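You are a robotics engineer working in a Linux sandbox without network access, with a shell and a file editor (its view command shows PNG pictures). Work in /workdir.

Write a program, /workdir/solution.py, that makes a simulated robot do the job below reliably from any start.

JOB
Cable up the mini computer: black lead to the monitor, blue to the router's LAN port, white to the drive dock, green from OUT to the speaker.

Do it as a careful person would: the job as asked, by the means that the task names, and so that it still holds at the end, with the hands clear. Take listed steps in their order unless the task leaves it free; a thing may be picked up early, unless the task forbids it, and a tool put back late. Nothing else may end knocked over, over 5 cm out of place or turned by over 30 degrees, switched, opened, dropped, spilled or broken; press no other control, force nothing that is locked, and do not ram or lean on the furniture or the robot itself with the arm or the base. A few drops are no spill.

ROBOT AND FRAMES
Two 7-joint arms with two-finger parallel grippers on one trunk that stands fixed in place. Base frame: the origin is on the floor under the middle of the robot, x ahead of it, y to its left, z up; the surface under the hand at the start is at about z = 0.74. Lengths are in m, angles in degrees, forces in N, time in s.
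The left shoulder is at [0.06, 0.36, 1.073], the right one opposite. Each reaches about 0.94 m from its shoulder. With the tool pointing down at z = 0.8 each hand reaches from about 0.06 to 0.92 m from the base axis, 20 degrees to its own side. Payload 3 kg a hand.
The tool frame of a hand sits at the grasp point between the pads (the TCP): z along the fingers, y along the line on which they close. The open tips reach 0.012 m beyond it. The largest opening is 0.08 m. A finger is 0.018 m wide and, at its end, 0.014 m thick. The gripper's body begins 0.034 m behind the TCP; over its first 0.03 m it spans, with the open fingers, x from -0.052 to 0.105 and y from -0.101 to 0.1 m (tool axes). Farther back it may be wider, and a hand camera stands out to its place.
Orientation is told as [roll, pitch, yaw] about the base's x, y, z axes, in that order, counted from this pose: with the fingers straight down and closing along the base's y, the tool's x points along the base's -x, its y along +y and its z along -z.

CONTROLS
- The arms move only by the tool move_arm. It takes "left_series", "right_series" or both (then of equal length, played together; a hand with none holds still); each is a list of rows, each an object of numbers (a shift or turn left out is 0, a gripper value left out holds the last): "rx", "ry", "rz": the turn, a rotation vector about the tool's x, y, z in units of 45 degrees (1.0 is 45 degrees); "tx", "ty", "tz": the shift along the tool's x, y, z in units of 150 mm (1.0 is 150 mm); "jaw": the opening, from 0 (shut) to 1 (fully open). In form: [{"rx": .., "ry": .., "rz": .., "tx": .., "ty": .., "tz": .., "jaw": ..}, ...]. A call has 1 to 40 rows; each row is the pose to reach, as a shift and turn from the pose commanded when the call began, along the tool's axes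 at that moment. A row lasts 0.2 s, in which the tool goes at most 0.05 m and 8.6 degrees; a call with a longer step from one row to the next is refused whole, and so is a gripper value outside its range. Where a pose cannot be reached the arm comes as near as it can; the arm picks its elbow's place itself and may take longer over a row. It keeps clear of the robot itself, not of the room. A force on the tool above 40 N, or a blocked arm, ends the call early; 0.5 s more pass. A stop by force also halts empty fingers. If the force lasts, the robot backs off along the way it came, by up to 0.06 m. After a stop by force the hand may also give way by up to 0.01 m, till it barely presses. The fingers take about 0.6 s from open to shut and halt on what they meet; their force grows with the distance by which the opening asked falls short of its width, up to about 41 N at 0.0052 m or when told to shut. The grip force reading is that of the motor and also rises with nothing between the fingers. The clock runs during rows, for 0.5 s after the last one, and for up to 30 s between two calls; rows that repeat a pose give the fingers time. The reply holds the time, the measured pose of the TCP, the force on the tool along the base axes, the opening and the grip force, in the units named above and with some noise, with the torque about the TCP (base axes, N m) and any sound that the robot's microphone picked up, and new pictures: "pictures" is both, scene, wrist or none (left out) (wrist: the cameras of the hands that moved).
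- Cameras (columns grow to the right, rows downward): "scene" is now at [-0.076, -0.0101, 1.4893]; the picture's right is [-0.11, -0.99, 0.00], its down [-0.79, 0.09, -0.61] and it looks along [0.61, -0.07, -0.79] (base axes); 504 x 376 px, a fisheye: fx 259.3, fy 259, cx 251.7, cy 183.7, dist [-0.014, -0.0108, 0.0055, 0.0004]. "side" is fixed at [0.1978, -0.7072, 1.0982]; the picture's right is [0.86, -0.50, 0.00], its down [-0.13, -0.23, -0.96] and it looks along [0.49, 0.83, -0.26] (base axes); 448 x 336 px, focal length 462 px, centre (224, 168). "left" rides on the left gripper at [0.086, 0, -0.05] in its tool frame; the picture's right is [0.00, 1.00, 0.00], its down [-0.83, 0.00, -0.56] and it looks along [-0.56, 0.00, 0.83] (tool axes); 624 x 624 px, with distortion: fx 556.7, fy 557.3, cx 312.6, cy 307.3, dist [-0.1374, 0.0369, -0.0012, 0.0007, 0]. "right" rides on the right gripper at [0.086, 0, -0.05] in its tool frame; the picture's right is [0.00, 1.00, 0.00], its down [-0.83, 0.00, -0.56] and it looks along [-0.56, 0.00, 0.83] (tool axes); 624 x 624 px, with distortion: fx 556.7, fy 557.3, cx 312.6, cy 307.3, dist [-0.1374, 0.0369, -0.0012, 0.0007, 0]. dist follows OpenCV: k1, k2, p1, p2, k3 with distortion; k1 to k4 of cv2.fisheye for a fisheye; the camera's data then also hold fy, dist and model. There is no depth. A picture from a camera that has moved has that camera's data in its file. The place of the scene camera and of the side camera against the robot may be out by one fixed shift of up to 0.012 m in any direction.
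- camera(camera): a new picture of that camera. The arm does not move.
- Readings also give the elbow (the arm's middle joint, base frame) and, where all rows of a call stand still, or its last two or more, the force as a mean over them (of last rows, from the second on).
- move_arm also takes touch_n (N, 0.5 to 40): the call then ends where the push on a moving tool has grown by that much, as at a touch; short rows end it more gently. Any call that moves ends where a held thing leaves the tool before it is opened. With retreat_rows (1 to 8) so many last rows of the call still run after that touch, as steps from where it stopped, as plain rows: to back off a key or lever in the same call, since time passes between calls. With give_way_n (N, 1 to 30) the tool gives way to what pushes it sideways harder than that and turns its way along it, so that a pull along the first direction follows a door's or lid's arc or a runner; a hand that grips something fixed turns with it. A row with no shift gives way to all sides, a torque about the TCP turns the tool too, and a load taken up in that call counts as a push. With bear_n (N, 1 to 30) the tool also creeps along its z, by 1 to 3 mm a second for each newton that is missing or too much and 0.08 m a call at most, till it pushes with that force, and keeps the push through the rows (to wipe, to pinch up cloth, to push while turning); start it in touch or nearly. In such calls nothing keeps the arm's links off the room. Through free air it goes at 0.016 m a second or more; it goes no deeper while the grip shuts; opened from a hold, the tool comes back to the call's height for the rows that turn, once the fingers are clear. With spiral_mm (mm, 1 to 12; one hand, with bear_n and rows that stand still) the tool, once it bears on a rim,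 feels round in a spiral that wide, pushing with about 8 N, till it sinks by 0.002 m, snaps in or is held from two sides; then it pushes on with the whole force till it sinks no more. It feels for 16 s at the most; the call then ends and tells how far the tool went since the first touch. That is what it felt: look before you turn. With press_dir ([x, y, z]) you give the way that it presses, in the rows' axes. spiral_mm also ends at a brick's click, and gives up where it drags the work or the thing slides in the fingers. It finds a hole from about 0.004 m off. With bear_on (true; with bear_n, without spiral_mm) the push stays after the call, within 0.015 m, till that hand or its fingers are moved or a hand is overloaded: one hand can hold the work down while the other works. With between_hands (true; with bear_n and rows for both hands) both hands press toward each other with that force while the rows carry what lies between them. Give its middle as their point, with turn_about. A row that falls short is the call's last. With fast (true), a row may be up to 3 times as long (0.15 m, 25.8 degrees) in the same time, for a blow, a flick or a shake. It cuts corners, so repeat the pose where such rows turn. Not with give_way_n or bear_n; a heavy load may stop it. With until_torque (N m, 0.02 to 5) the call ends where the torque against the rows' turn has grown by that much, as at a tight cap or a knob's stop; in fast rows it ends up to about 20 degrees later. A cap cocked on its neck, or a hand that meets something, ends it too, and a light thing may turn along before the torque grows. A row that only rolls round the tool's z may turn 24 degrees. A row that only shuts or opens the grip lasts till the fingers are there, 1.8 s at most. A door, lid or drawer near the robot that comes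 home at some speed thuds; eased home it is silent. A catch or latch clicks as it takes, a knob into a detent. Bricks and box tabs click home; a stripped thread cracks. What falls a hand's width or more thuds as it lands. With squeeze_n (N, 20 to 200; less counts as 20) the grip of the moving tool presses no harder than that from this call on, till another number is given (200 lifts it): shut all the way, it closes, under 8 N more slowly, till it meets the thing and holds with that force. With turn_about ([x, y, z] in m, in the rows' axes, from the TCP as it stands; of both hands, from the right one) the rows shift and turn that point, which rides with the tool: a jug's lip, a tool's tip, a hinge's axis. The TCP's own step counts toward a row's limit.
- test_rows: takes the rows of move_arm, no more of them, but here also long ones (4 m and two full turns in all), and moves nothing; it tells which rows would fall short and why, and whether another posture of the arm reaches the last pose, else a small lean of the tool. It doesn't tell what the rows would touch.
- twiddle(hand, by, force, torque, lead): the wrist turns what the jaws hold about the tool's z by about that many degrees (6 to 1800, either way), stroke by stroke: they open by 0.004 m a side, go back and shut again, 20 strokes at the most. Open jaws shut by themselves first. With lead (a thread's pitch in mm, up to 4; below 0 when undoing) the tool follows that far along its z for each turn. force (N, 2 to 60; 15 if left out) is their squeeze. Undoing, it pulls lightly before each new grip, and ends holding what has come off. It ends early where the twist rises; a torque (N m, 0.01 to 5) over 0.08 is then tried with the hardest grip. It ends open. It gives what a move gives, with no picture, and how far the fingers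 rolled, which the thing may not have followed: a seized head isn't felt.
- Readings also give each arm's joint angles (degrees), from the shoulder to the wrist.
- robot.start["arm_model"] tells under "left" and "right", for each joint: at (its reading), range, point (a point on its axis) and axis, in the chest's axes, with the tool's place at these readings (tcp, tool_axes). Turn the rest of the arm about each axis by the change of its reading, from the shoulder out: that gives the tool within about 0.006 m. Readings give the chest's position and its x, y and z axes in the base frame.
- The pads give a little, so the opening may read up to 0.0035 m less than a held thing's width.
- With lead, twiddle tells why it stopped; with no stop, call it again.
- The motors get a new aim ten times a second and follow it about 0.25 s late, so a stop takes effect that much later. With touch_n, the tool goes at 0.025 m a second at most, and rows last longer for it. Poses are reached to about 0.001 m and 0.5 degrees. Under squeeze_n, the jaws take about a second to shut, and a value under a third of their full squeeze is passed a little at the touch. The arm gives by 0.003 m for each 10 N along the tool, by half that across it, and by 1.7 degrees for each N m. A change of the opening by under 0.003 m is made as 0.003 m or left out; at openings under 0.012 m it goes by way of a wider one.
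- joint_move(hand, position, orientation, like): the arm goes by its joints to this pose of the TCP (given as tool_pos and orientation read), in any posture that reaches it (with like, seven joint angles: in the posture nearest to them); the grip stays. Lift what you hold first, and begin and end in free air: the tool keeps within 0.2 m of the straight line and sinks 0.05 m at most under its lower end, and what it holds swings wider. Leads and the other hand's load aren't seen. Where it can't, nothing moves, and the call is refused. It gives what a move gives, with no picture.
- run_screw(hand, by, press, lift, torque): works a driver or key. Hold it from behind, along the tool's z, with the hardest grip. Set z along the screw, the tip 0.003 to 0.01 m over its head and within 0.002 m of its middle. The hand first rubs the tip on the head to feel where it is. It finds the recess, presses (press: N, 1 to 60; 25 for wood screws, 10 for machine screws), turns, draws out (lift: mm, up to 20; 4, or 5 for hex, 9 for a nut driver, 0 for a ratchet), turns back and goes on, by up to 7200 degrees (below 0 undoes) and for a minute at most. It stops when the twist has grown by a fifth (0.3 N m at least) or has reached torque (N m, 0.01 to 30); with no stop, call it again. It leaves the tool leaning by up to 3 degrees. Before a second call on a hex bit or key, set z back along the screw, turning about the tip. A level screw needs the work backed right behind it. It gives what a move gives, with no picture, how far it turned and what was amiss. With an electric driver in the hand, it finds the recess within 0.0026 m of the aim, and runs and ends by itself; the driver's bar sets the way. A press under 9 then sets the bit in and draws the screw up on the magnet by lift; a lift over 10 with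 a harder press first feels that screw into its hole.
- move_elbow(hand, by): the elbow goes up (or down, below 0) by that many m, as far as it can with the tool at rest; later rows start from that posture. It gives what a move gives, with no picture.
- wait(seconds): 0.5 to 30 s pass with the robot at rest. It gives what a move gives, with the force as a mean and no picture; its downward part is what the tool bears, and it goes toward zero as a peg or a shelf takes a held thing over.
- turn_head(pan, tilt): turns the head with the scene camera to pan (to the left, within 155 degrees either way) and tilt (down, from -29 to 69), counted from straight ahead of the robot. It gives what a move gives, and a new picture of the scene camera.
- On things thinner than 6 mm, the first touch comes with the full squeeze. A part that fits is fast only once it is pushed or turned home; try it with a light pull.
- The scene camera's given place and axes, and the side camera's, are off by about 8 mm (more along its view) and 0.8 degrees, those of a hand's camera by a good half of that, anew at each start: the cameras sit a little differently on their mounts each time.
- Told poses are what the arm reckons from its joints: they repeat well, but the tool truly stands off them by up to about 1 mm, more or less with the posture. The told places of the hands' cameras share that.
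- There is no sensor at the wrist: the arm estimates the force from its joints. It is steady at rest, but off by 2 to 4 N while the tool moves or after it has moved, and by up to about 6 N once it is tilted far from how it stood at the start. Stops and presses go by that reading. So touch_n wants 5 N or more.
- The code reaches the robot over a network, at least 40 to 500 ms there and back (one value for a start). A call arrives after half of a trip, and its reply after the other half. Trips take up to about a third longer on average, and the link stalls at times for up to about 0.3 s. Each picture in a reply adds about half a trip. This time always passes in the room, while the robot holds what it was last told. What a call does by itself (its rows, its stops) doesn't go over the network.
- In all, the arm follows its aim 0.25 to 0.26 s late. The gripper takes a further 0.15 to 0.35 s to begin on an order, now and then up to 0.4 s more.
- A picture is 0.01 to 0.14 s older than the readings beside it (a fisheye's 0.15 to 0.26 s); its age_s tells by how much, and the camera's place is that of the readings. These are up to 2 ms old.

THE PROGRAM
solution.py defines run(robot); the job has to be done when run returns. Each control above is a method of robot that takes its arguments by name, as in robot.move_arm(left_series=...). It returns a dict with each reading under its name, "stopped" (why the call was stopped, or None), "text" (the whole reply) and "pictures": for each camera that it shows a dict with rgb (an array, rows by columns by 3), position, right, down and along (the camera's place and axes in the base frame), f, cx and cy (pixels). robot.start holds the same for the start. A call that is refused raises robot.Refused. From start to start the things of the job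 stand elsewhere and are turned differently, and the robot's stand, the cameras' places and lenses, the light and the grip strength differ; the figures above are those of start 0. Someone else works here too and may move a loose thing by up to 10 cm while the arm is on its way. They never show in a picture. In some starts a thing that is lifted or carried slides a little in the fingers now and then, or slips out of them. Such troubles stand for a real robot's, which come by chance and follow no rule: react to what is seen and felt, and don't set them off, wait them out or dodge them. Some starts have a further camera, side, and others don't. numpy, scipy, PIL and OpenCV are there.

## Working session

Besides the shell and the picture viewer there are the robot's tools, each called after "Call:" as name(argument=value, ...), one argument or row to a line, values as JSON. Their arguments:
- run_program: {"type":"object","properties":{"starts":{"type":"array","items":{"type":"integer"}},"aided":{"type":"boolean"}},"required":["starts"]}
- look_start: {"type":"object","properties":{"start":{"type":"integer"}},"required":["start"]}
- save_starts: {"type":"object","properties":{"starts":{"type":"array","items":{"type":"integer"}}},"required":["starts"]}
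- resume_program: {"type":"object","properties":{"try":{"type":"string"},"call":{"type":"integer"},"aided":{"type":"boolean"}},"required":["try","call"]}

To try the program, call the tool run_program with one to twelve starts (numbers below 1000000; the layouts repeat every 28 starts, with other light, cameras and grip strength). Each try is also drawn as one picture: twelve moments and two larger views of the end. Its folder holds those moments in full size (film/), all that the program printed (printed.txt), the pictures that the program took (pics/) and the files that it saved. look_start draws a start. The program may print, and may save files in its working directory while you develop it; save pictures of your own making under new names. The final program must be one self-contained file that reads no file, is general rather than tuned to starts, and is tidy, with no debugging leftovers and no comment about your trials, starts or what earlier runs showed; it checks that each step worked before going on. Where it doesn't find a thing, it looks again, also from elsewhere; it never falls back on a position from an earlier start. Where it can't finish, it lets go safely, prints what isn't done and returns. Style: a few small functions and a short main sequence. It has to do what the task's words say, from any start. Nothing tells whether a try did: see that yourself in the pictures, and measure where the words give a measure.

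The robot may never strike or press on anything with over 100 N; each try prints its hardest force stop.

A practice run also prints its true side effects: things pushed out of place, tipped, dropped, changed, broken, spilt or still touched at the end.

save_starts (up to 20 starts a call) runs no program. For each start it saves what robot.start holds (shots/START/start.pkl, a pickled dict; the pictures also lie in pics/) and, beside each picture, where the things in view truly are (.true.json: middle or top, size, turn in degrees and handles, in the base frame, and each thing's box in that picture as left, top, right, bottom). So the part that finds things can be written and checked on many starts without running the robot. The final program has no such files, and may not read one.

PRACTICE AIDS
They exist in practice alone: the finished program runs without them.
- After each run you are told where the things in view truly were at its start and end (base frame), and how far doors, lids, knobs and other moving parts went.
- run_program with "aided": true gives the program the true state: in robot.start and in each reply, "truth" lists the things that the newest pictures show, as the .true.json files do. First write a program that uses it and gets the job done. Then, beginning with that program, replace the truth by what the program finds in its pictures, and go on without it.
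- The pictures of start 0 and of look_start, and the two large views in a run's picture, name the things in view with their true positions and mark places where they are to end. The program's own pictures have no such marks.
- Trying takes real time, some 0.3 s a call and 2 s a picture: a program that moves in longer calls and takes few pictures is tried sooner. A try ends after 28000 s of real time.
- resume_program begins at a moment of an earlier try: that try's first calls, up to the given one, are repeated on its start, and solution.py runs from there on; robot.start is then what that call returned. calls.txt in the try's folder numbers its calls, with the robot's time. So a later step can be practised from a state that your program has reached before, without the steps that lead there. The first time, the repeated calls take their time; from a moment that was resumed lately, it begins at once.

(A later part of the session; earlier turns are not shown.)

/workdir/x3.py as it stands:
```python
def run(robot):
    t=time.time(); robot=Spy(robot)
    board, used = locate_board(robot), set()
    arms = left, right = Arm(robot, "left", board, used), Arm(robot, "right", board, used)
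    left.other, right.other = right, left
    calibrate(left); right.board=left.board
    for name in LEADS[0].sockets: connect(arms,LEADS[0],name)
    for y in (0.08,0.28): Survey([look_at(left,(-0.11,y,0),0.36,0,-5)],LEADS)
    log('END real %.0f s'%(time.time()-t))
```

```bash
cd /workdir && cat mk.sh && wc -l src/*.py dev.py x3.py && cat src/a_geo.py
```

```text
#!/bin/sh
cd /workdir && cat src/a_geo.py src/b_plug.py src/c_arm.py src/d_job.py > main.py && cat main.py dev.py "$@" > solution.py && python3 -m py_compile solution.py
  206 src/a_geo.py
  185 src/b_plug.py
  280 src/c_arm.py
  250 src/d_job.py
   93 dev.py
    9 x3.py
 1023 total
"""Cable up the mini computer with four leads, using the hand cameras.

Lengths are in metres and angles in degrees; poses are 4 x 4 matrices.
Board frame: x = 0 at the device faces, x into them, y to the left, z = 0 on the mat.
Plug frame: origin in the middle of the body's front face, x along the nose, z up.
"""
from collections import namedtuple
from contextlib import suppress
from itertools import product

import cv2
import numpy as np
from numpy.linalg import inv, norm
from scipy.ndimage import gaussian_filter1d, map_coordinates, maximum_filter
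from scipy.optimize import least_squares
from scipy.spatial.transform import Rotation

# ---------------------------------------------------------------- the things
Socket = namedtuple("Socket", "y width height")          # height 0: a round hole
Lead = namedtuple("Lead", "name width height nose hue push sockets")

SOCKETS = {
    "monitor": Socket(0.312, 0.0145, 0.0052),
    "router WAN": Socket(0.184, 0.0123, 0.0086),
    "router LAN": Socket(0.140, 0.0123, 0.0086),
    "computer VIDEO": Socket(0.066, 0.0145, 0.0052),
    "computer NET": Socket(0.032, 0.0123, 0.0086),
    "computer USB": Socket(-0.002, 0.0126, 0.0052),
    "computer OUT": Socket(-0.036, 0.0042, 0),
    "computer MIC": Socket(-0.068, 0.0042, 0),
    "drive dock": Socket(-0.165, 0.0126, 0.0052),
    "speaker": Socket(-0.295, 0.0042, 0),
}
# nose: length, width, height; hue: the weights of log red, green and blue that set the plug off from the mat
LEADS = [
    Lead("black", 0.020, 0.012, (0.0085, 0.0143, 0.0046), (1.5, -1.25, -1.25), 28, ("monitor", "computer VIDEO")),
    Lead("blue", 0.015, 0.014, (0.012, 0.012, 0.008), (0, -1.5, 1.5), 22, ("router LAN", "computer NET")),
    Lead("white", 0.017, 0.011, (0.0085, 0.012, 0.0046), (2, -0.5, -0.5), 22, ("drive dock", "computer USB")),
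    Lead("green", 0.011, 0.011, (0.0135, 0.0035, 0.0035), (0, 1.5, -1.5), 22, ("speaker", "computer OUT")),
]
BODY, RELIEF, SOCKET_Z = 0.030, 0.010, 0.034
MAT_Z, MAT_FRONT, MAT_SIDE = 0.746, -0.197, 0.42
DEVICES = [(0.26, 0.364, 0.062), (0.11, 0.214, 0.062), (-0.09, 0.09, 0.062),      # y from, y to, height
           (-0.217, -0.113, 0.062), (-0.345, -0.245, 0.15)]


# ---------------------------------------------------------------- geometry
def frame(place=(0, 0, 0), yaw=0, pitch=0, roll=0):
    pose = np.eye(4)
    pose[:3, :3] = Rotation.from_euler("xyz", [roll, pitch, yaw], degrees=True).as_matrix()
    pose[:3, 3] = place
    return pose


def hand_frame(place, yaw=0, tilt=0, roll=0):
    """A tool pose with the fingers down, their tips swung ahead by tilt."""
    return frame(place, yaw, -tilt, roll) @ np.diag([-1.0, 1, -1, 1])


def twist(step):
    """The pose for a shift (three numbers) and a rotation vector (three more)."""
    pose = frame(step[:3])
    pose[:3, :3] = Rotation.from_rotvec(step[3:6]).as_matrix()
    return pose


def untwist(pose):
    return np.r_[pose[:3, 3], Rotation.from_matrix(pose[:3, :3]).as_rotvec()]


def place(pose, points):
    return np.asarray(points) @ pose[:3, :3].T + pose[:3, 3]


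def heading(pose):
    return np.degrees(np.arctan2(pose[1, 0], pose[0, 0]))


def hand_yaw(pose):
    return np.degrees(np.arctan2(-pose[0, 1], pose[1, 1]))


def between(start, end, share):
    return start @ twist(untwist(inv(start) @ end) * share)


def lattice(*axes):
    return np.stack(np.meshgrid(*axes, indexing="ij"), -1)


def camera_pose(picture):
    pose = frame(picture["position"])
    u, _, v = np.linalg.svd(np.array([picture["right"], picture["down"], picture["along"]]).T)
    pose[:3, :3] = u @ v
    return pose


class View:
    """A picture in log colours, with the pose of its camera in the frame that points are given in."""

    def __init__(self, picture, pose):
        self.picture, self.pose = picture, pose
        self.colour = np.log(np.asarray(picture["rgb"], np.float32) + 12)

    def project(self, points, pose=None):
        local = place(inv(self.pose if pose is None else pose), points)
        lens, k = self.picture, self.picture["dist"]
        xy = local[..., :2] / np.maximum(local[..., 2:], 1e-3)
        r = np.maximum(norm(xy, axis=-1, keepdims=True), 1e-9)
        if len(k) == 4:
            a = np.arctan(r)
            xy = xy / r * a * (1 + k[0] * a ** 2 + k[1] * a ** 4 + k[2] * a ** 6 + k[3] * a ** 8)
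        else:
            p = np.array([k[3], k[2]])
            xy = xy * (1 + k[0] * r ** 2 + k[1] * r ** 4 + 2 * (xy @ p)[..., None]) + p * r ** 2
        return xy * [lens["f"], lens["fy"]] + [lens["cx"], lens["cy"]]

    def at(self, pixels):
        """The log colours at a grid of pixels; NaN outside the picture."""
        pixels = np.clip(pixels, -99, 9999).astype(np.float32)
        return cv2.remap(self.colour, pixels, None, cv2.INTER_LINEAR, borderValue=(np.nan,) * 3)

    def sample(self, points):
        return self.at(self.project(points))


# ---------------------------------------------------------------- seeing the board
def tealness(colour):
    r, g, b = np.moveaxis(colour, -1, 0)
    return np.clip((g - r - 0.1) / 0.08, 0, 1) * np.clip((0.3 - abs(b - g)) / 0.1, 0, 1) * np.clip(g - 3.9, 0, 0.2) / 0.2


def find_board(views, cell=0.004):
    """Match the teal mat's outline in base-frame views. Gives the board's pose and a score up to 1."""
    floor = lattice(np.arange(0.2, 1.3, cell), np.arange(-0.8, 0.9, cell), [MAT_Z])[:, :, 0]
    seen = np.array([tealness(view.sample(floor)) for view in views])
    teal = np.nan_to_num(np.fmax.reduce(seen), nan=0.25).astype(np.float32)
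    patch = lattice(np.arange(-0.32, 0.14, cell), np.arange(-0.52, 0.52, cell), [0])[:, :, 0]
    found = []
    for yaw in np.arange(-20, 20.1, 0.5):
        x, y, _ = np.moveaxis(place(frame(yaw=-yaw), patch), -1, 0)
        outside = np.maximum(MAT_FRONT - x, abs(y) - MAT_SIDE)
        mat = (outside < 0) & (x < -0.006)
        rest = (outside > 0) & (outside < 0.04) & (x < 0.03)
        for low, high, _ in DEVICES:
            rest |= (x > -0.006) & (x < 0.05) & (y > low) & (y < high)
        match = cv2.matchTemplate(teal, (mat / mat.sum() - rest / rest.sum()).astype(np.float32), cv2.TM_CCORR)
        i, j = np.unravel_index(match.argmax(), match.shape)
        found.append((frame(floor[i, j] - patch[0, 0], yaw), match[i, j]))
    return max(found, key=lambda f: f[1])


def find_hole(view, socket, near, window, cell=0.000125):
    """The point on the face plane, within window of near, at which the view shows this socket; or None."""
    half = np.array([socket.width, socket.height or socket.width]) / 2
    n = ((half + 0.002) / cell).astype(int)
    yz = lattice(np.arange(-n[0], n[0] + 1), np.arange(-n[1], n[1] + 1)) * cell
    rim = (abs(yz) - half).max(-1) if socket.height else norm(yz, axis=-1) - half[0]
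    kernel = rim * np.exp(-(rim / 0.00045) ** 2 / 2)
    kernel /= np.where(kernel > 0, kernel[kernel > 0].sum(), -kernel[kernel < 0].sum())
    m = int(window / cell)
    grid = near + lattice([0], *(np.arange(-k - m, k + m + 1) * cell for k in n))[0]
    grey = view.sample(grid).mean(-1)
    if np.isnan(grey).any():
        return None
    match = cv2.matchTemplate(grey, kernel.astype(np.float32), cv2.TM_CCORR)
    i, j = np.unravel_index(match.argmax(), match.shape)
    if match[i, j] < 0.1 or not (0 < i < 2 * m and 0 < j < 2 * m):
        return None
    fine = [(a - c) / (2 * (a - 2 * b + c)) for a, b, c in (match[i - 1:i + 2, j], match[i, j - 1:j + 2])]
    return near + cell * np.array([0, i + fine[0] - m, j + fine[1] - m])


def adjust_camera(shots, mount, board):
    """Fit the camera's mount and the board's pose to the sockets in (picture, tool pose) shots.

    Gives both, and the number of socket sightings that agree with them."""
    holes = np.array([(0, s.y, SOCKET_Z) for s in SOCKETS.values()])
    slack = np.array([0.005] * 3 + [0.008] * 3 + [0.01, 0.01, 0.005, 0.02])
    views = [View(picture, None) for picture, _ in shots]
    x, sightings = np.zeros(10), {}

    def fitted(x):
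        step = x * slack
        return mount @ twist(step[:6]), board @ twist(np.r_[step[6:9], 0, 0, step[9]])

    def cameras(x):
        new_mount, new_board = fitted(x)
        return [inv(new_board) @ tool @ new_mount for _, tool in shots]

    def misses(x):
        at = [view.project(holes, pose) for view, pose in zip(views, cameras(x))]
        return np.concatenate([at[v][h] - pixel for (v, h), pixel in sightings.items()] + [x / 3])

    everyone = range(len(views))
    for chosen, window, spread in [([v], 0.014 if v == 0 else 0.009, 3) for v in everyone] + \
            [(everyone, 0.004, 1.5), (everyone, 0.002, 0.8)]:
        for v in chosen:
            views[v].pose = cameras(x)[v]
            for h, socket in enumerate(SOCKETS.values()):
                sightings.pop((v, h), None)
                hole = find_hole(views[v], socket, holes[h], window)
                if hole is not None:
                    sightings[v, h] = views[v].project(hole)
        x = least_squares(misses, x, loss="soft_l1" if spread > 2 else "cauchy", f_scale=spread).x
    return *fitted(x), int((norm(misses(x)[:-10].reshape(-1, 2), axis=1) < 1.2).sum())
```

```bash
cd /workdir && cat src/b_plug.py
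```

```text
# ---------------------------------------------------------------- seeing the plugs
METAL_HUE = (2.4, -1.2, -1.2)
MAT_GRID = lattice(np.arange(-0.29, 0.03, 0.001), np.arange(-0.5, 0.5, 0.001), [0.005])[:, :, 0]
# how far a guessed pose may be off: along x, y, z and about x, y, z
LEVEL = (0.01, 0.01, 0.0003, 0.1, 0.1, 20)
ASKEW = (0.005, 0.003, 0.003, 8, 8, 8)
IN_HAND = (0.0015, 0.0003, 0.002, 3, 5, 0.3)
IN_SOCKET = (0.001, 0.001, 0.0005, 1, 1, 1)


def middle(plug):
    return place(plug, (-BODY / 2, 0, 0))


def angles(plug):
    """Roll, pitch (nose down) and yaw."""
    return Rotation.from_matrix(plug[:3, :3]).as_euler("xyz", degrees=True)


def loft(*rings):
    """Points round a row of rounded rectangles, each given as x, width, height and corner radius."""
    angle = np.radians(np.add.outer([0, 90, 180, 270], [0.1, 30, 60, 89.9]).ravel())
    way = np.c_[np.cos(angle), np.sin(angle)]
    return np.concatenate([np.c_[np.full(16, x), np.sign(way) * (np.array([w, h]) / 2 - r) + r * way]
                           for x, w, h, r in rings])


def plug_parts(lead, nose=True):
    """The convex parts of a plug, each with the colour weights that show it (None: it only hides others)."""
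    w, h, tail = lead.width, lead.height, -BODY - RELIEF
    end = (w - 0.0014, h - 0.0014, 0.0013)
    parts = [(loft((0, *end), (-0.0007, w, h, 0.002), (0.0007 - BODY, w, h, 0.002), (-BODY, *end)), lead.hue),
             (loft((-BODY, 0.008, 0.008, 0.004), (tail, 0.0055, 0.0055, 0.00275)), lead.hue),
             (loft((tail, 0.004, 0.004, 0.002), (tail - 0.01, 0.006, 0.006, 0.003)), None)]
    if nose:                                  # its sides mirror the mat, so that only its top shows
        length, w, h = lead.nose
        parts.append((lattice([0, length], [-w / 2, w / 2], [h / 2 if w != h else 0]).reshape(-1, 3), METAL_HUE))
    return parts


def outline(view, pose, parts, covers):
    """The plug's visible outline: points (plug frame), outward normals in the picture, and colour weights."""
    clouds = [place(pose, cloud) for cloud, _ in parts] + list(covers)
    pixels = [view.project(cloud).astype(np.float32) for cloud in clouds]
    hulls = [cv2.convexHull(p, returnPoints=False)[:, 0] for p in pixels]
    shapes = [p[hull] for p, hull in zip(pixels, hulls)]
    hides_beyond = [0] * len(parts) + [norm(cover - view.pose[:3, 3], axis=1).min() + 0.008 for cover in covers]
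    found = []
    for k, (cloud, hue) in enumerate(parts):
        if hue is None:
            continue
        ring = np.r_[hulls[k], hulls[k][0]]
        run = np.r_[0, np.cumsum(norm(np.diff(pixels[k][ring], axis=0), axis=1))]
        along = np.arange(0, run[-1], 3.0)
        points = np.array([np.interp(along, run, axis) for axis in cloud[ring].T]).T
        sides = np.diff(pixels[k][ring], axis=0)[np.searchsorted(run, along, "right") - 1]
        normals = sides[:, ::-1] * [1, -1] / norm(sides, axis=1, keepdims=True)
        ranges = norm(place(pose, points) - view.pose[:3, 3], axis=1)
        for point, normal, pixel, far in zip(points, normals, view.project(place(pose, points)).tolist(), ranges):
            if not any(far > hides_beyond[other] and cv2.pointPolygonTest(shape, pixel, True) > -2
                       for other, shape in enumerate(shapes) if other != k):
                found.append([*point, *normal, *hue])
    return np.split(np.reshape(found, (-1, 8)), [3, 5], axis=1)


def find_edges(view, pixels, normals, hues, reach):
    """For each outline point: how far out the best edge lies (pixels), and how strong it is."""
    steps = np.arange(-reach - 3, reach + 3.1, 0.5)
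    at = (pixels[:, None] + steps[:, None] * normals[:, None]).astype(np.float32)
    side = (normals[:, None, ::-1] * [1, -1]).astype(np.float32)
    colour = np.mean([view.at(at + k * side) for k in (-1, 0, 1)], axis=0)
    fall = np.nan_to_num(-2 * gaussian_filter1d((colour * hues[:, None]).sum(-1), 2, order=1))
    best = 5 + (fall * np.exp(-(steps / reach) ** 2 / 2))[:, 5:-5].argmax(1)
    a, b, c = (fall[np.arange(len(best)), best + k] for k in (-1, 0, 1))
    return steps[best] + 0.5 * np.clip((a - c) / np.minimum(2 * (a - 2 * b + c), -1e-6), -1, 1), b


def fit_plug(views, parts, guess, slack, reaches=(14, 10, 6, 4, 2.5), covers=()):
    """Fit a plug's outline near a guessed pose. Gives the pose and the share of the outline that lies on edges."""
    slack = np.r_[slack[:3], np.radians(slack[3:])]
    x = np.zeros(4 + 2 * len(views))          # the change of pose, then a small shift for each further view
    centre = frame((-BODY / 2, 0, 0))

    def pose(step):
        return guess @ centre @ twist(step[:6] * slack) @ inv(centre)

    def pixels(step):
        plug, shifts = pose(step), np.r_[0, 0, step[6:] / 2].reshape(-1, 2)
        return [view.project(place(plug, line[0])) + shift for view, line, shift in zip(views, lines, shifts)]

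    def across(step):
        return np.concatenate([(at * line[1]).sum(1) for at, line in zip(pixels(step), lines)])

    for reach in reaches:
        lines = [outline(view, pose(x), parts, covers) for view in views]
        if not all(12 < len(line[0]) < 2000 for line in lines):
            return guess, 0
        out, strength = np.hstack([find_edges(view, at, *line[1:], reach) for view, at, line in zip(views, pixels(x), lines)])
        weight, start, unit = np.clip(strength / 0.1, 0, 1), across(x), np.eye(len(x))
        slope = np.array([across(x + 0.001 * e) - start for e in unit]).T / 0.001
        change = np.zeros(len(x))
        for spread in np.geomspace(reach, reach / 4, 5):
            w = weight / (1 + ((slope @ change - out) / spread) ** 2) / spread
            change = np.linalg.solve(slope.T * w @ slope + unit, slope.T * w @ out - x)
        x = x + change
    return pose(x), np.mean(weight * (abs(across(x) - start - out) < 1.5))


def best_fits(views, parts, guesses, *options):
    return sorted((fit_plug(views, parts, guess, *options) for guess in guesses), key=lambda fit: -fit[1])


def colour_masks(view):
    """The pixels that may belong to each lead, going by their colour as against the mat's."""
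    floor = np.nan_to_num(view.sample(MAT_GRID))
    mat = np.median(floor[tealness(floor) >= min(tealness(floor).max(), 0.9)], axis=0)
    r, g, b = cv2.split(cv2.GaussianBlur(view.colour - mat, (0, 0), 1))
    bare = ((abs(r - g) < 0.14) & (abs(b - g) < 0.14)).astype(np.float32)
    light = g - cv2.GaussianBlur(g * bare, (0, 0), 20) / (cv2.GaussianBlur(bare, (0, 0), 20) + 0.001)
    blue, green = b - g > 0.2, (b - g < -0.25) & (r - g < 0.15)
    grey = (r - g > 0.14) & ~blue & ~green
    black, white = grey & (light < 0.15), grey & (light > 0) & (b - g > -0.085)
    return {"black": black, "blue": blue, "white": white, "green": green, "any": black | blue | white | green}


class Survey:
    """What board-frame views show on the mat: the loose plugs as (lead, pose), and where anything lies."""

    def __init__(self, views, leads, around=(0, 0, 0), radius=1):
        self.views, self.masks = views, [colour_masks(view) for view in views]
        near = norm((MAT_GRID - around)[..., :2], axis=-1) < radius
        found = [(score, lead, pose) for lead in leads
                 for pose, score in find_plugs(views, lead, near & self.shows(MAT_GRID, lead.name, 0))]
        self.plugs = []
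        for _, lead, pose in sorted(found, key=lambda f: -f[0]):
            if all(norm(middle(pose) - middle(other)) > 0.009 for _, other in self.plugs):
                self.plugs.append((lead, pose))

    def shows(self, points, name, unseen):
        """Whether each point lies on the mask of this name in every view."""
        return np.all([map_coordinates(masks[name], np.moveaxis(view.project(points)[..., ::-1], -1, 0), order=0, cval=unseen)
                       for view, masks in zip(self.views, self.masks)], axis=0)

    def clutter(self, points):
        """The share of these points at which something may lie."""
        return self.shows(points, "any", 1).mean()


def find_plugs(views, lead, mask):
    """The plugs, as (pose, score), at the thick places of a lead's colour on the mat grid."""
    thick = cv2.GaussianBlur(cv2.distanceTransform(mask.astype(np.uint8), cv2.DIST_L2, 5), (0, 0), 2)
    thick[maximum_filter(thick, 31) > 17] = 0                  # far too thick: the floor or a device
    thick[MAT_GRID[..., 0] > -0.018] = 0
    plugs = []
    for _ in range(8):
        if thick.max() < 2.8:
            break
        seed = MAT_GRID[np.unravel_index(thick.argmax(), thick.shape)]
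        pose, score = find_lie(views, lead, seed)
        thick[norm(MAT_GRID - seed, axis=-1) < 0.012] = 0
        if score > 0.55 and -0.002 < middle(pose)[2] < 0.025:
            plugs.append((pose, score))
            local = place(inv(frame(middle(pose), heading(pose))), MAT_GRID)
            thick[(abs(local[..., 0]) < 0.03) & (abs(local[..., 1]) < lead.width / 2 + 0.003)] = 0
    return plugs


def find_lie(views, lead, seed):
    """How a plug lies near this place: flat, unless on its side or askew fits clearly better."""
    length, width, height = lead.nose
    on_side = lead._replace(width=lead.height, height=lead.width, nose=(length, height, width))
    fits, period = [], 90 if on_side == lead else 180
    for roll, shape in ((0, lead), (90, on_side))[:period // 90]:
        parts = plug_parts(shape)
        guesses = [frame((*seed[:2], shape.height / 2), yaw) @ frame((BODY / 2, 0, 0)) for yaw in range(0, 360, 30)]
        guesses = [pose for pose, _ in best_fits(views[-1:], parts, guesses, LEVEL, (18, 10, 5))[:3]]
        pose, score = best_fits(views, parts, guesses, LEVEL, (10, 6, 4, 2.5))[0]
        fits.append((pose @ frame(roll=roll), score - roll / 1500))
        if len(views) > 1 and score < 0.9:
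            pose, score = best_fits(views, parts, [pose @ frame(roll=turn) for turn in (0, 25, -25)], ASKEW)[0]
            fits.append((pose @ frame(roll=roll), score - 0.08))
    pose, score = max(fits, key=lambda fit: fit[1])
    return pose @ frame(roll=-period * round(angles(pose)[0] / period)), score
```

```bash
cd /workdir && cat src/c_arm.py
```

```text
# ---------------------------------------------------------------- room for the hand
ACROSS = np.linspace(-1, 1, 5)
HAND = np.concatenate([part.reshape(-1, 3) for part in (
    lattice(0.021 * ACROSS, np.linspace(-0.088, 0.088, 23), [-0.034]),             # the gripper's body
    lattice(0.021 * ACROSS, [-0.101, 0.101], [-0.045, -0.07]),
    lattice([-0.052, -0.04, -0.029], 0.018 * ACROSS, [-0.045, -0.082]),            # the box on its far side
    lattice([0.095], 0.021 * ACROSS, [-0.049]),                                    # the camera
    lattice([0.11], 0.021 * ACROSS, [-0.069]))])


def finger_points(opening, heights=(0.012, 0.004, -0.005)):
    sideways = opening / 2 + np.array([0, 0.0035, 0.007, 0.0105, 0.014])
    return lattice(0.009 * ACROSS, np.r_[-sideways, sideways], heights).reshape(-1, 3)


def box(low, high, pose=np.eye(4)):
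    return inv(pose), np.array(low), np.array(high)


def plug_box(lead, pose):
    w, h = lead.width / 2, lead.height / 2
    return box((-BODY - RELIEF / 2, -w, -h), (lead.nose[0], w, h), pose)


EQUIPMENT = [box((0, low, -1), (0.1, high, top)) for low, high, top in DEVICES] + [
    box((-0.007, -0.35, -1), (0, 0.37, 0.008)),                                    # the cradles' lips
    box((0.06, -0.35, -1), (0.1, 0.37, 0.2))]                                      # screen, aerials, drive


def distances(points, boxes):
    """How far each point stays outside all the boxes; below 0 inside one."""
    into, low, high = (np.array(part) for part in zip(*boxes))
    local = points @ into[:, :3, :3].transpose(0, 2, 1) + into[:, None, :3, 3]
    return np.maximum(low[:, None] - local, local - high[:, None]).max(2).min(0)


def clearance(points, boxes):
    return distances(points, boxes).min()


# ---------------------------------------------------------------- the arms
class Trouble(Exception):
    """A step did not work out."""


class Arm:
    """One arm with its camera. Its poses are given in the board frame."""

    def __init__(self, robot, side, board, used):
        self.robot, self.side, self.board, self.reading = robot, side, board, robot.start
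        self.used = used                      # the sockets that a plug was pushed into, shared by both arms
        self.sign = 1 if side == "left" else -1
        self.shoulder = np.add(robot.start["chest position"], (0.06, 0.36 * self.sign, 0))
        self.mount = inv(self.base_pose()) @ camera_pose(robot.start["pictures"][side])
        self.other, self.parked = None, False
        self.lead = self.held = None          # the lead in the fingers, and its plug's pose in the tool frame

    def read(self, name):
        return np.array(self.reading[f"{self.side}_{name}"])

    def base_pose(self):
        roll, pitch, yaw = self.read("orientation")
        return hand_frame(self.read("tool_pos"), yaw, -pitch, roll)

    def pose(self):
        return inv(self.board) @ self.base_pose()

    def shifted(self, x=0, y=0, z=0):
        return frame((x, y, z)) @ self.pose()

    def send(self, rows, **options):
        try:
            self.reading = self.robot.move_arm(**{self.side + "_series": rows}, **options)
        except self.robot.Refused as refusal:
            raise Trouble(f"a move was refused: {refusal}")
        return self.reading

    def grip(self, opening):
        self.send([{"jaw": opening / 0.08}] * 3)

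    def move(self, *poses, step=0.035, jaw=None, **options):
        """Go through the poses. Unless a touch is expected, being stopped or falling short raises Trouble."""
        path = [self.pose()]
        for pose in poses:
            change = untwist(inv(path[-1]) @ pose)
            count = int(max(norm(change[:3]) / step, np.degrees(norm(change[3:])) / 7)) + 1
            path += [between(path[-1], pose, k / count) for k in range(1, count + 1)]
        for first in range(1, len(path), 39):
            rows = [untwist(inv(self.pose()) @ pose) / np.repeat([0.15, np.pi / 4], 3) for pose in path[first:first + 39]]
            rows = [dict(zip(("tx", "ty", "tz", "rx", "ry", "rz"), row.tolist())) for row in rows + rows[-1:]]
            reply = self.send([row if jaw is None else {**row, "jaw": jaw / 0.08} for row in rows], **options)
            miss = untwist(inv(self.pose()) @ path[first:first + 39][-1])
            if reply["stopped"] or norm(miss[:3]) > 0.008 or norm(miss[3:]) > 0.06:
                if "touch_n" in options:
                    return
                raise Trouble(f"the {self.side} arm did not get there ({reply['stopped'] or 'out of reach'})")

    def travel(self, pose, **options):
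        """Go there over the top of everything on the mat, with the other arm out of the way."""
        self.other.park()
        self.parked = False
        self.move(*self.route(pose), **options)

    def route(self, pose):
        ends = [self.pose(), pose.copy()]
        for end in ends:
            end[0, 3], end[2, 3] = min(end[0, 3], -0.11), max(end[2, 3], 0.1)
        if abs(hand_yaw(ends[0]) - hand_yaw(ends[1])) > 150:
            ends.insert(1, hand_frame((ends[0] + ends[1])[:3, 3] / 2, (hand_yaw(ends[0]) + hand_yaw(ends[1])) / 2))
        return [*ends, pose]

    def park(self):
        if not self.parked:
            self.move(*self.route(inv(self.board) @ hand_frame((0.48, 0.34 if self.sign > 0 else -0.42, 1.1))))
            self.parked = True

    def raise_elbow(self):
        """The elbow wanders to one side over many moves: bring it back above the arm."""
        j = self.read("joint angles")
        if abs(j[2]) > 25:
            with suppress(self.robot.Refused):
                self.reading = self.robot.joint_move(
                    hand=self.side, position=self.read("tool_pos").tolist(), orientation=self.read("orientation").tolist(),
                    like=np.array([j[0] + j[2], j[1], 0, j[3], 0, j[5], j[6]]).tolist())

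    def snap(self):
        return self.robot.camera(camera=self.side)["pictures"][self.side]

    def look(self):
        return View(self.snap(), self.pose() @ self.mount)

    def aimed(self, target, distance, yaw=0, tilt=0, roll=0):
        """The tool pose from which the camera looks at the target."""
        turned = hand_frame((0, 0, 0), yaw, tilt, roll)
        for far in np.arange(distance, 0.6, 0.02):
            pose = self.in_reach(frame(target - place(turned @ self.mount, (0, 0, far))) @ turned)
            if clearance(place(pose, np.r_[HAND, finger_points(0.03)]), EQUIPMENT) > 0.015:
                break
        return pose

    def in_reach(self, pose):
        """The pose, drawn level toward the shoulder as far as the arm needs."""
        way = (place(inv(self.board), self.shoulder) - pose[:3, 3]) * (1, 1, 0)
        return min((frame(way * share) @ pose for share in np.arange(0, 0.3, 0.01)),
                   key=lambda near: max(self.strain(near), 0.975))

    def strain(self, pose):
        """How hard a pose is to reach; above 1 it is beyond the arm's length or the turn of its wrist."""
        pose = self.board @ pose
        wrist = place(pose, (0, 0, -0.207)) - self.shoulder
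        along = wrist @ pose[:3, 2]
        turn = (hand_yaw(pose) - np.degrees(np.arctan2(wrist[1], wrist[0]))) * self.sign
        return max(np.hypot(along, np.sqrt(wrist @ wrist - along ** 2) - 0.088) / 0.7, turn / 108, turn / -150)


def locate_board(robot):
    """The board's rough pose from the first pictures, or else from a look round with the head."""
    pictures = robot.start["pictures"]
    for pan in (0, 25, -25, None):
        board, score = find_board([View(p, camera_pose(p)) for name, p in pictures.items() if name != "side"])
        if score > 0.4:
            return board
        if pan is not None:
            pictures = robot.turn_head(pan=pan, tilt=40)["pictures"]
    raise Trouble("the mat with the devices was not found")


def calibrate(arm):
    """Find the board from above, then fit the camera's mount to the sockets as seen from several sides."""
    for attempt in range(3):
        arm.travel(arm.aimed((-0.1, (0.24 - 0.06 * attempt) * arm.sign, 0), 0.5, tilt=-10), jaw=0.08)
        board, score = find_board([View(arm.snap(), arm.base_pose() @ arm.mount)])
        if score > 0.3:
            arm.board = board
        shots = []
        for y, distance, yaw, tilt, roll in ((0.07, 0.28, 0, 33, 0), (0.02, 0.17, 0, 28, 0), (0.07, 0.25, 35, 20, 0),
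                                             (0.07, 0.27, 0, 15, -20), (0.07, 0.25, -35, 20, 0), (0.09, 0.3, 0, 0, 0)):
            arm.move(arm.aimed((0, y * arm.sign, SOCKET_Z + 0.008), distance, yaw, tilt, roll * arm.sign))
            shots.append((arm.snap(), arm.base_pose()))
        mount, board, agreeing = adjust_camera(shots, arm.mount, arm.board)
        if agreeing >= 20:
            arm.mount, arm.board = mount, board
            return
    raise Trouble(f"the {arm.side} camera did not find the sockets")


# ---------------------------------------------------------------- choosing a grip
Grasp = namedtuple("Grasp", "cost arm pose opening firm")      # firm: good for plugging in, not just for shifting


def seat(name):
    return frame((0, SOCKETS[name].y, SOCKET_Z))


def firm_style(name):
    """The hand's tilt and how far back it may hold the plug. The tall speaker needs the hand leant further back."""
    return (30, (0.023,)) if name == "speaker" else (15, (0.018, 0.021, 0.015))


def grip_pose(hold, tilt, roll=0, opening=0.02, tip_gap=0.0015):
    """The tool pose for a frame on a plug's axis, with the fingertips just past that axis or just above the mat."""
    pose = hold @ frame(roll=roll) @ hand_frame((0, 0, 0), 0, tilt)
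    lowest = place(pose, finger_points(opening, [0.012]))[:, 2].min()
    return pose @ frame((0, 0, min((tip_gap - lowest) / pose[2, 2], -0.008)))


def section(lead, pose):
    """The width of a plug's body at this pose in the tool frame, and how far the pads reach past its upper edges."""
    corners = place(pose, lattice([-BODY / 2], np.array([-1, 1]) * (lead.width / 2 - 0.002),
                                  np.array([-1, 1]) * (lead.height / 2 - 0.002)).reshape(-1, 3))
    upper = corners[corners[:, 2].argsort()[:2]]
    return np.ptp(corners[:, 1]) + 0.004, 0.012 - upper[:, 2].max() if abs(np.diff(upper[:, 1])) > 0.005 else 0


def grip_options(plug, lead, name):
    """Ways to hold a plug as (cost, pose, opening, firm). Near the devices the hand must roll away from them."""
    tilt, backs = firm_style(name)
    ways = [(300 * abs(back - backs[0]), plug @ frame((-back, 0, 0)), tilt, roll, 0.0015, True)
            for back, roll in product(backs, range(-6, 7))]
    ways += [(15 + 300 * abs(back - 0.015) + 500 * gap + flip / 90,
              frame(place(plug, (-back, 0, 0)), heading(plug) + flip), 0, roll, gap, False)
             for back, flip, roll, gap in product((0.015, 0.022, 0.009), (0, 180), range(-20, 21, 4), (0.001, 0.0045, 0.015))]
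    for (cost, hold, tilt, roll, gap, firm), play in product(ways, (0.003, 0.005, 0.008)):
        opening = section(lead, inv(grip_pose(hold, tilt, roll)) @ plug)[0] + play
        pose = grip_pose(hold, tilt, roll, opening, gap)
        if firm or section(lead, inv(pose) @ plug)[1] > 0.001:
            yield cost + 0.25 * abs(roll) - 250 * min(play, 0.006), pose, opening, firm


def choose_grasp(arms, survey, lead, plug, name):
    """The best way for one of the arms to take this plug; None if there is no room for any."""
    others = [plug_box(*thing) for thing in survey.plugs if thing[1] is not plug]
    others += [plug_box(other, seat(used)) for other in LEADS for used in other.sockets if used in arms[0].used]
    grasps = []
    for cost, pose, opening, firm in grip_options(plug, lead, name):
        hand_room = clearance(place(pose, HAND), EQUIPMENT + others)
        finger_room = clearance(place(pose, finger_points(opening)), EQUIPMENT + others)
        tips = place(pose, finger_points(opening + 0.002, [0.012]))
        if hand_room < 0.002 or finger_room < -0.001 or place(pose, HAND)[:, 2].min() < 0.015:
            continue
        cost += 100 * survey.clutter(tips) * (1 if tips[:, 2].min() < 0.003 else 0.3)
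        cost -= 1000 * (min(hand_room, 0.004) + min(finger_room, 0.003))
        for arm in arms:
            strain = max(arm.strain(pose), arm.strain(seat(name) @ inv(plug) @ pose) if firm else 0)
            if strain < 1:
                grasps.append(Grasp(cost + 10 * max(strain, 0.85), arm, pose, opening, firm))
    return min(grasps, key=lambda grasp: grasp.cost, default=None)


def release_pose(spot, held):
    """The tool pose that sets a held plug down at the spot, or tips it toward that as far as the hand can roll."""
    fingers = inv(held)[:3, 2]
    roll = np.degrees(np.arctan2(fingers[1], -fingers[2]))
    pose = spot @ frame(roll=np.clip(roll, -38, 38) - roll) @ inv(held)
    lowest = place(pose, np.r_[HAND, finger_points(0.026)])[:, 2].min()
    return frame((0, 0, max(0.002 - lowest, 0.001))) @ pose, abs(roll)


def choose_release(arm, survey, plug, name):
    """Where to put down a held plug, close to where it lay, so that a hand can then take it firmly."""
    tilt, backs = firm_style(name)
    ground = lattice(np.arange(-0.054, 0.012, 0.003), np.arange(-0.027, 0.028, 0.003), [0]).reshape(-1, 3)
    own = [box((-0.06, -0.018, -1), (0.03, 0.018, 1), frame(middle(plug), heading(plug)))]
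    choices = []
    for x, y, turn, flip in product(np.arange(-0.15, -0.06, 0.01), np.arange(-0.12, 0.121, 0.015), range(-60, 61, 15), (0, 180)):
        spot = frame((x, np.clip(middle(plug)[1] + y, -0.35, 0.35), arm.lead.height / 2), heading(plug) + turn)
        spot = spot @ frame((BODY / 2, 0, 0))
        pose, roll = release_pose(spot @ frame(roll=flip), arm.held)
        if roll > 110:
            continue
        regrip = grip_pose(spot @ frame((-backs[0], 0, 0)), tilt)
        strain = min(max(a.strain(regrip), a.strain(seat(name) @ inv(spot) @ regrip)) for a in (arm, arm.other))
        room = min(clearance(place(p, HAND), EQUIPMENT) for p in (regrip, pose))
        points = place(spot, ground)
        cost = 200 * survey.clutter(points[distances(points, own) > 0]) + 200 * norm(middle(spot) - middle(plug))
        cost += 0.1 * abs(turn) + 0.02 * abs(heading(spot)) + 0.2 * roll + 5000 * max(0.008 - room, 0)
        choices.append((cost + 500 * (max(strain - 0.96, 0) + max(arm.strain(pose) - 0.98, 0)), pose))
    return min(choices, key=lambda choice: choice[0])[1]
```

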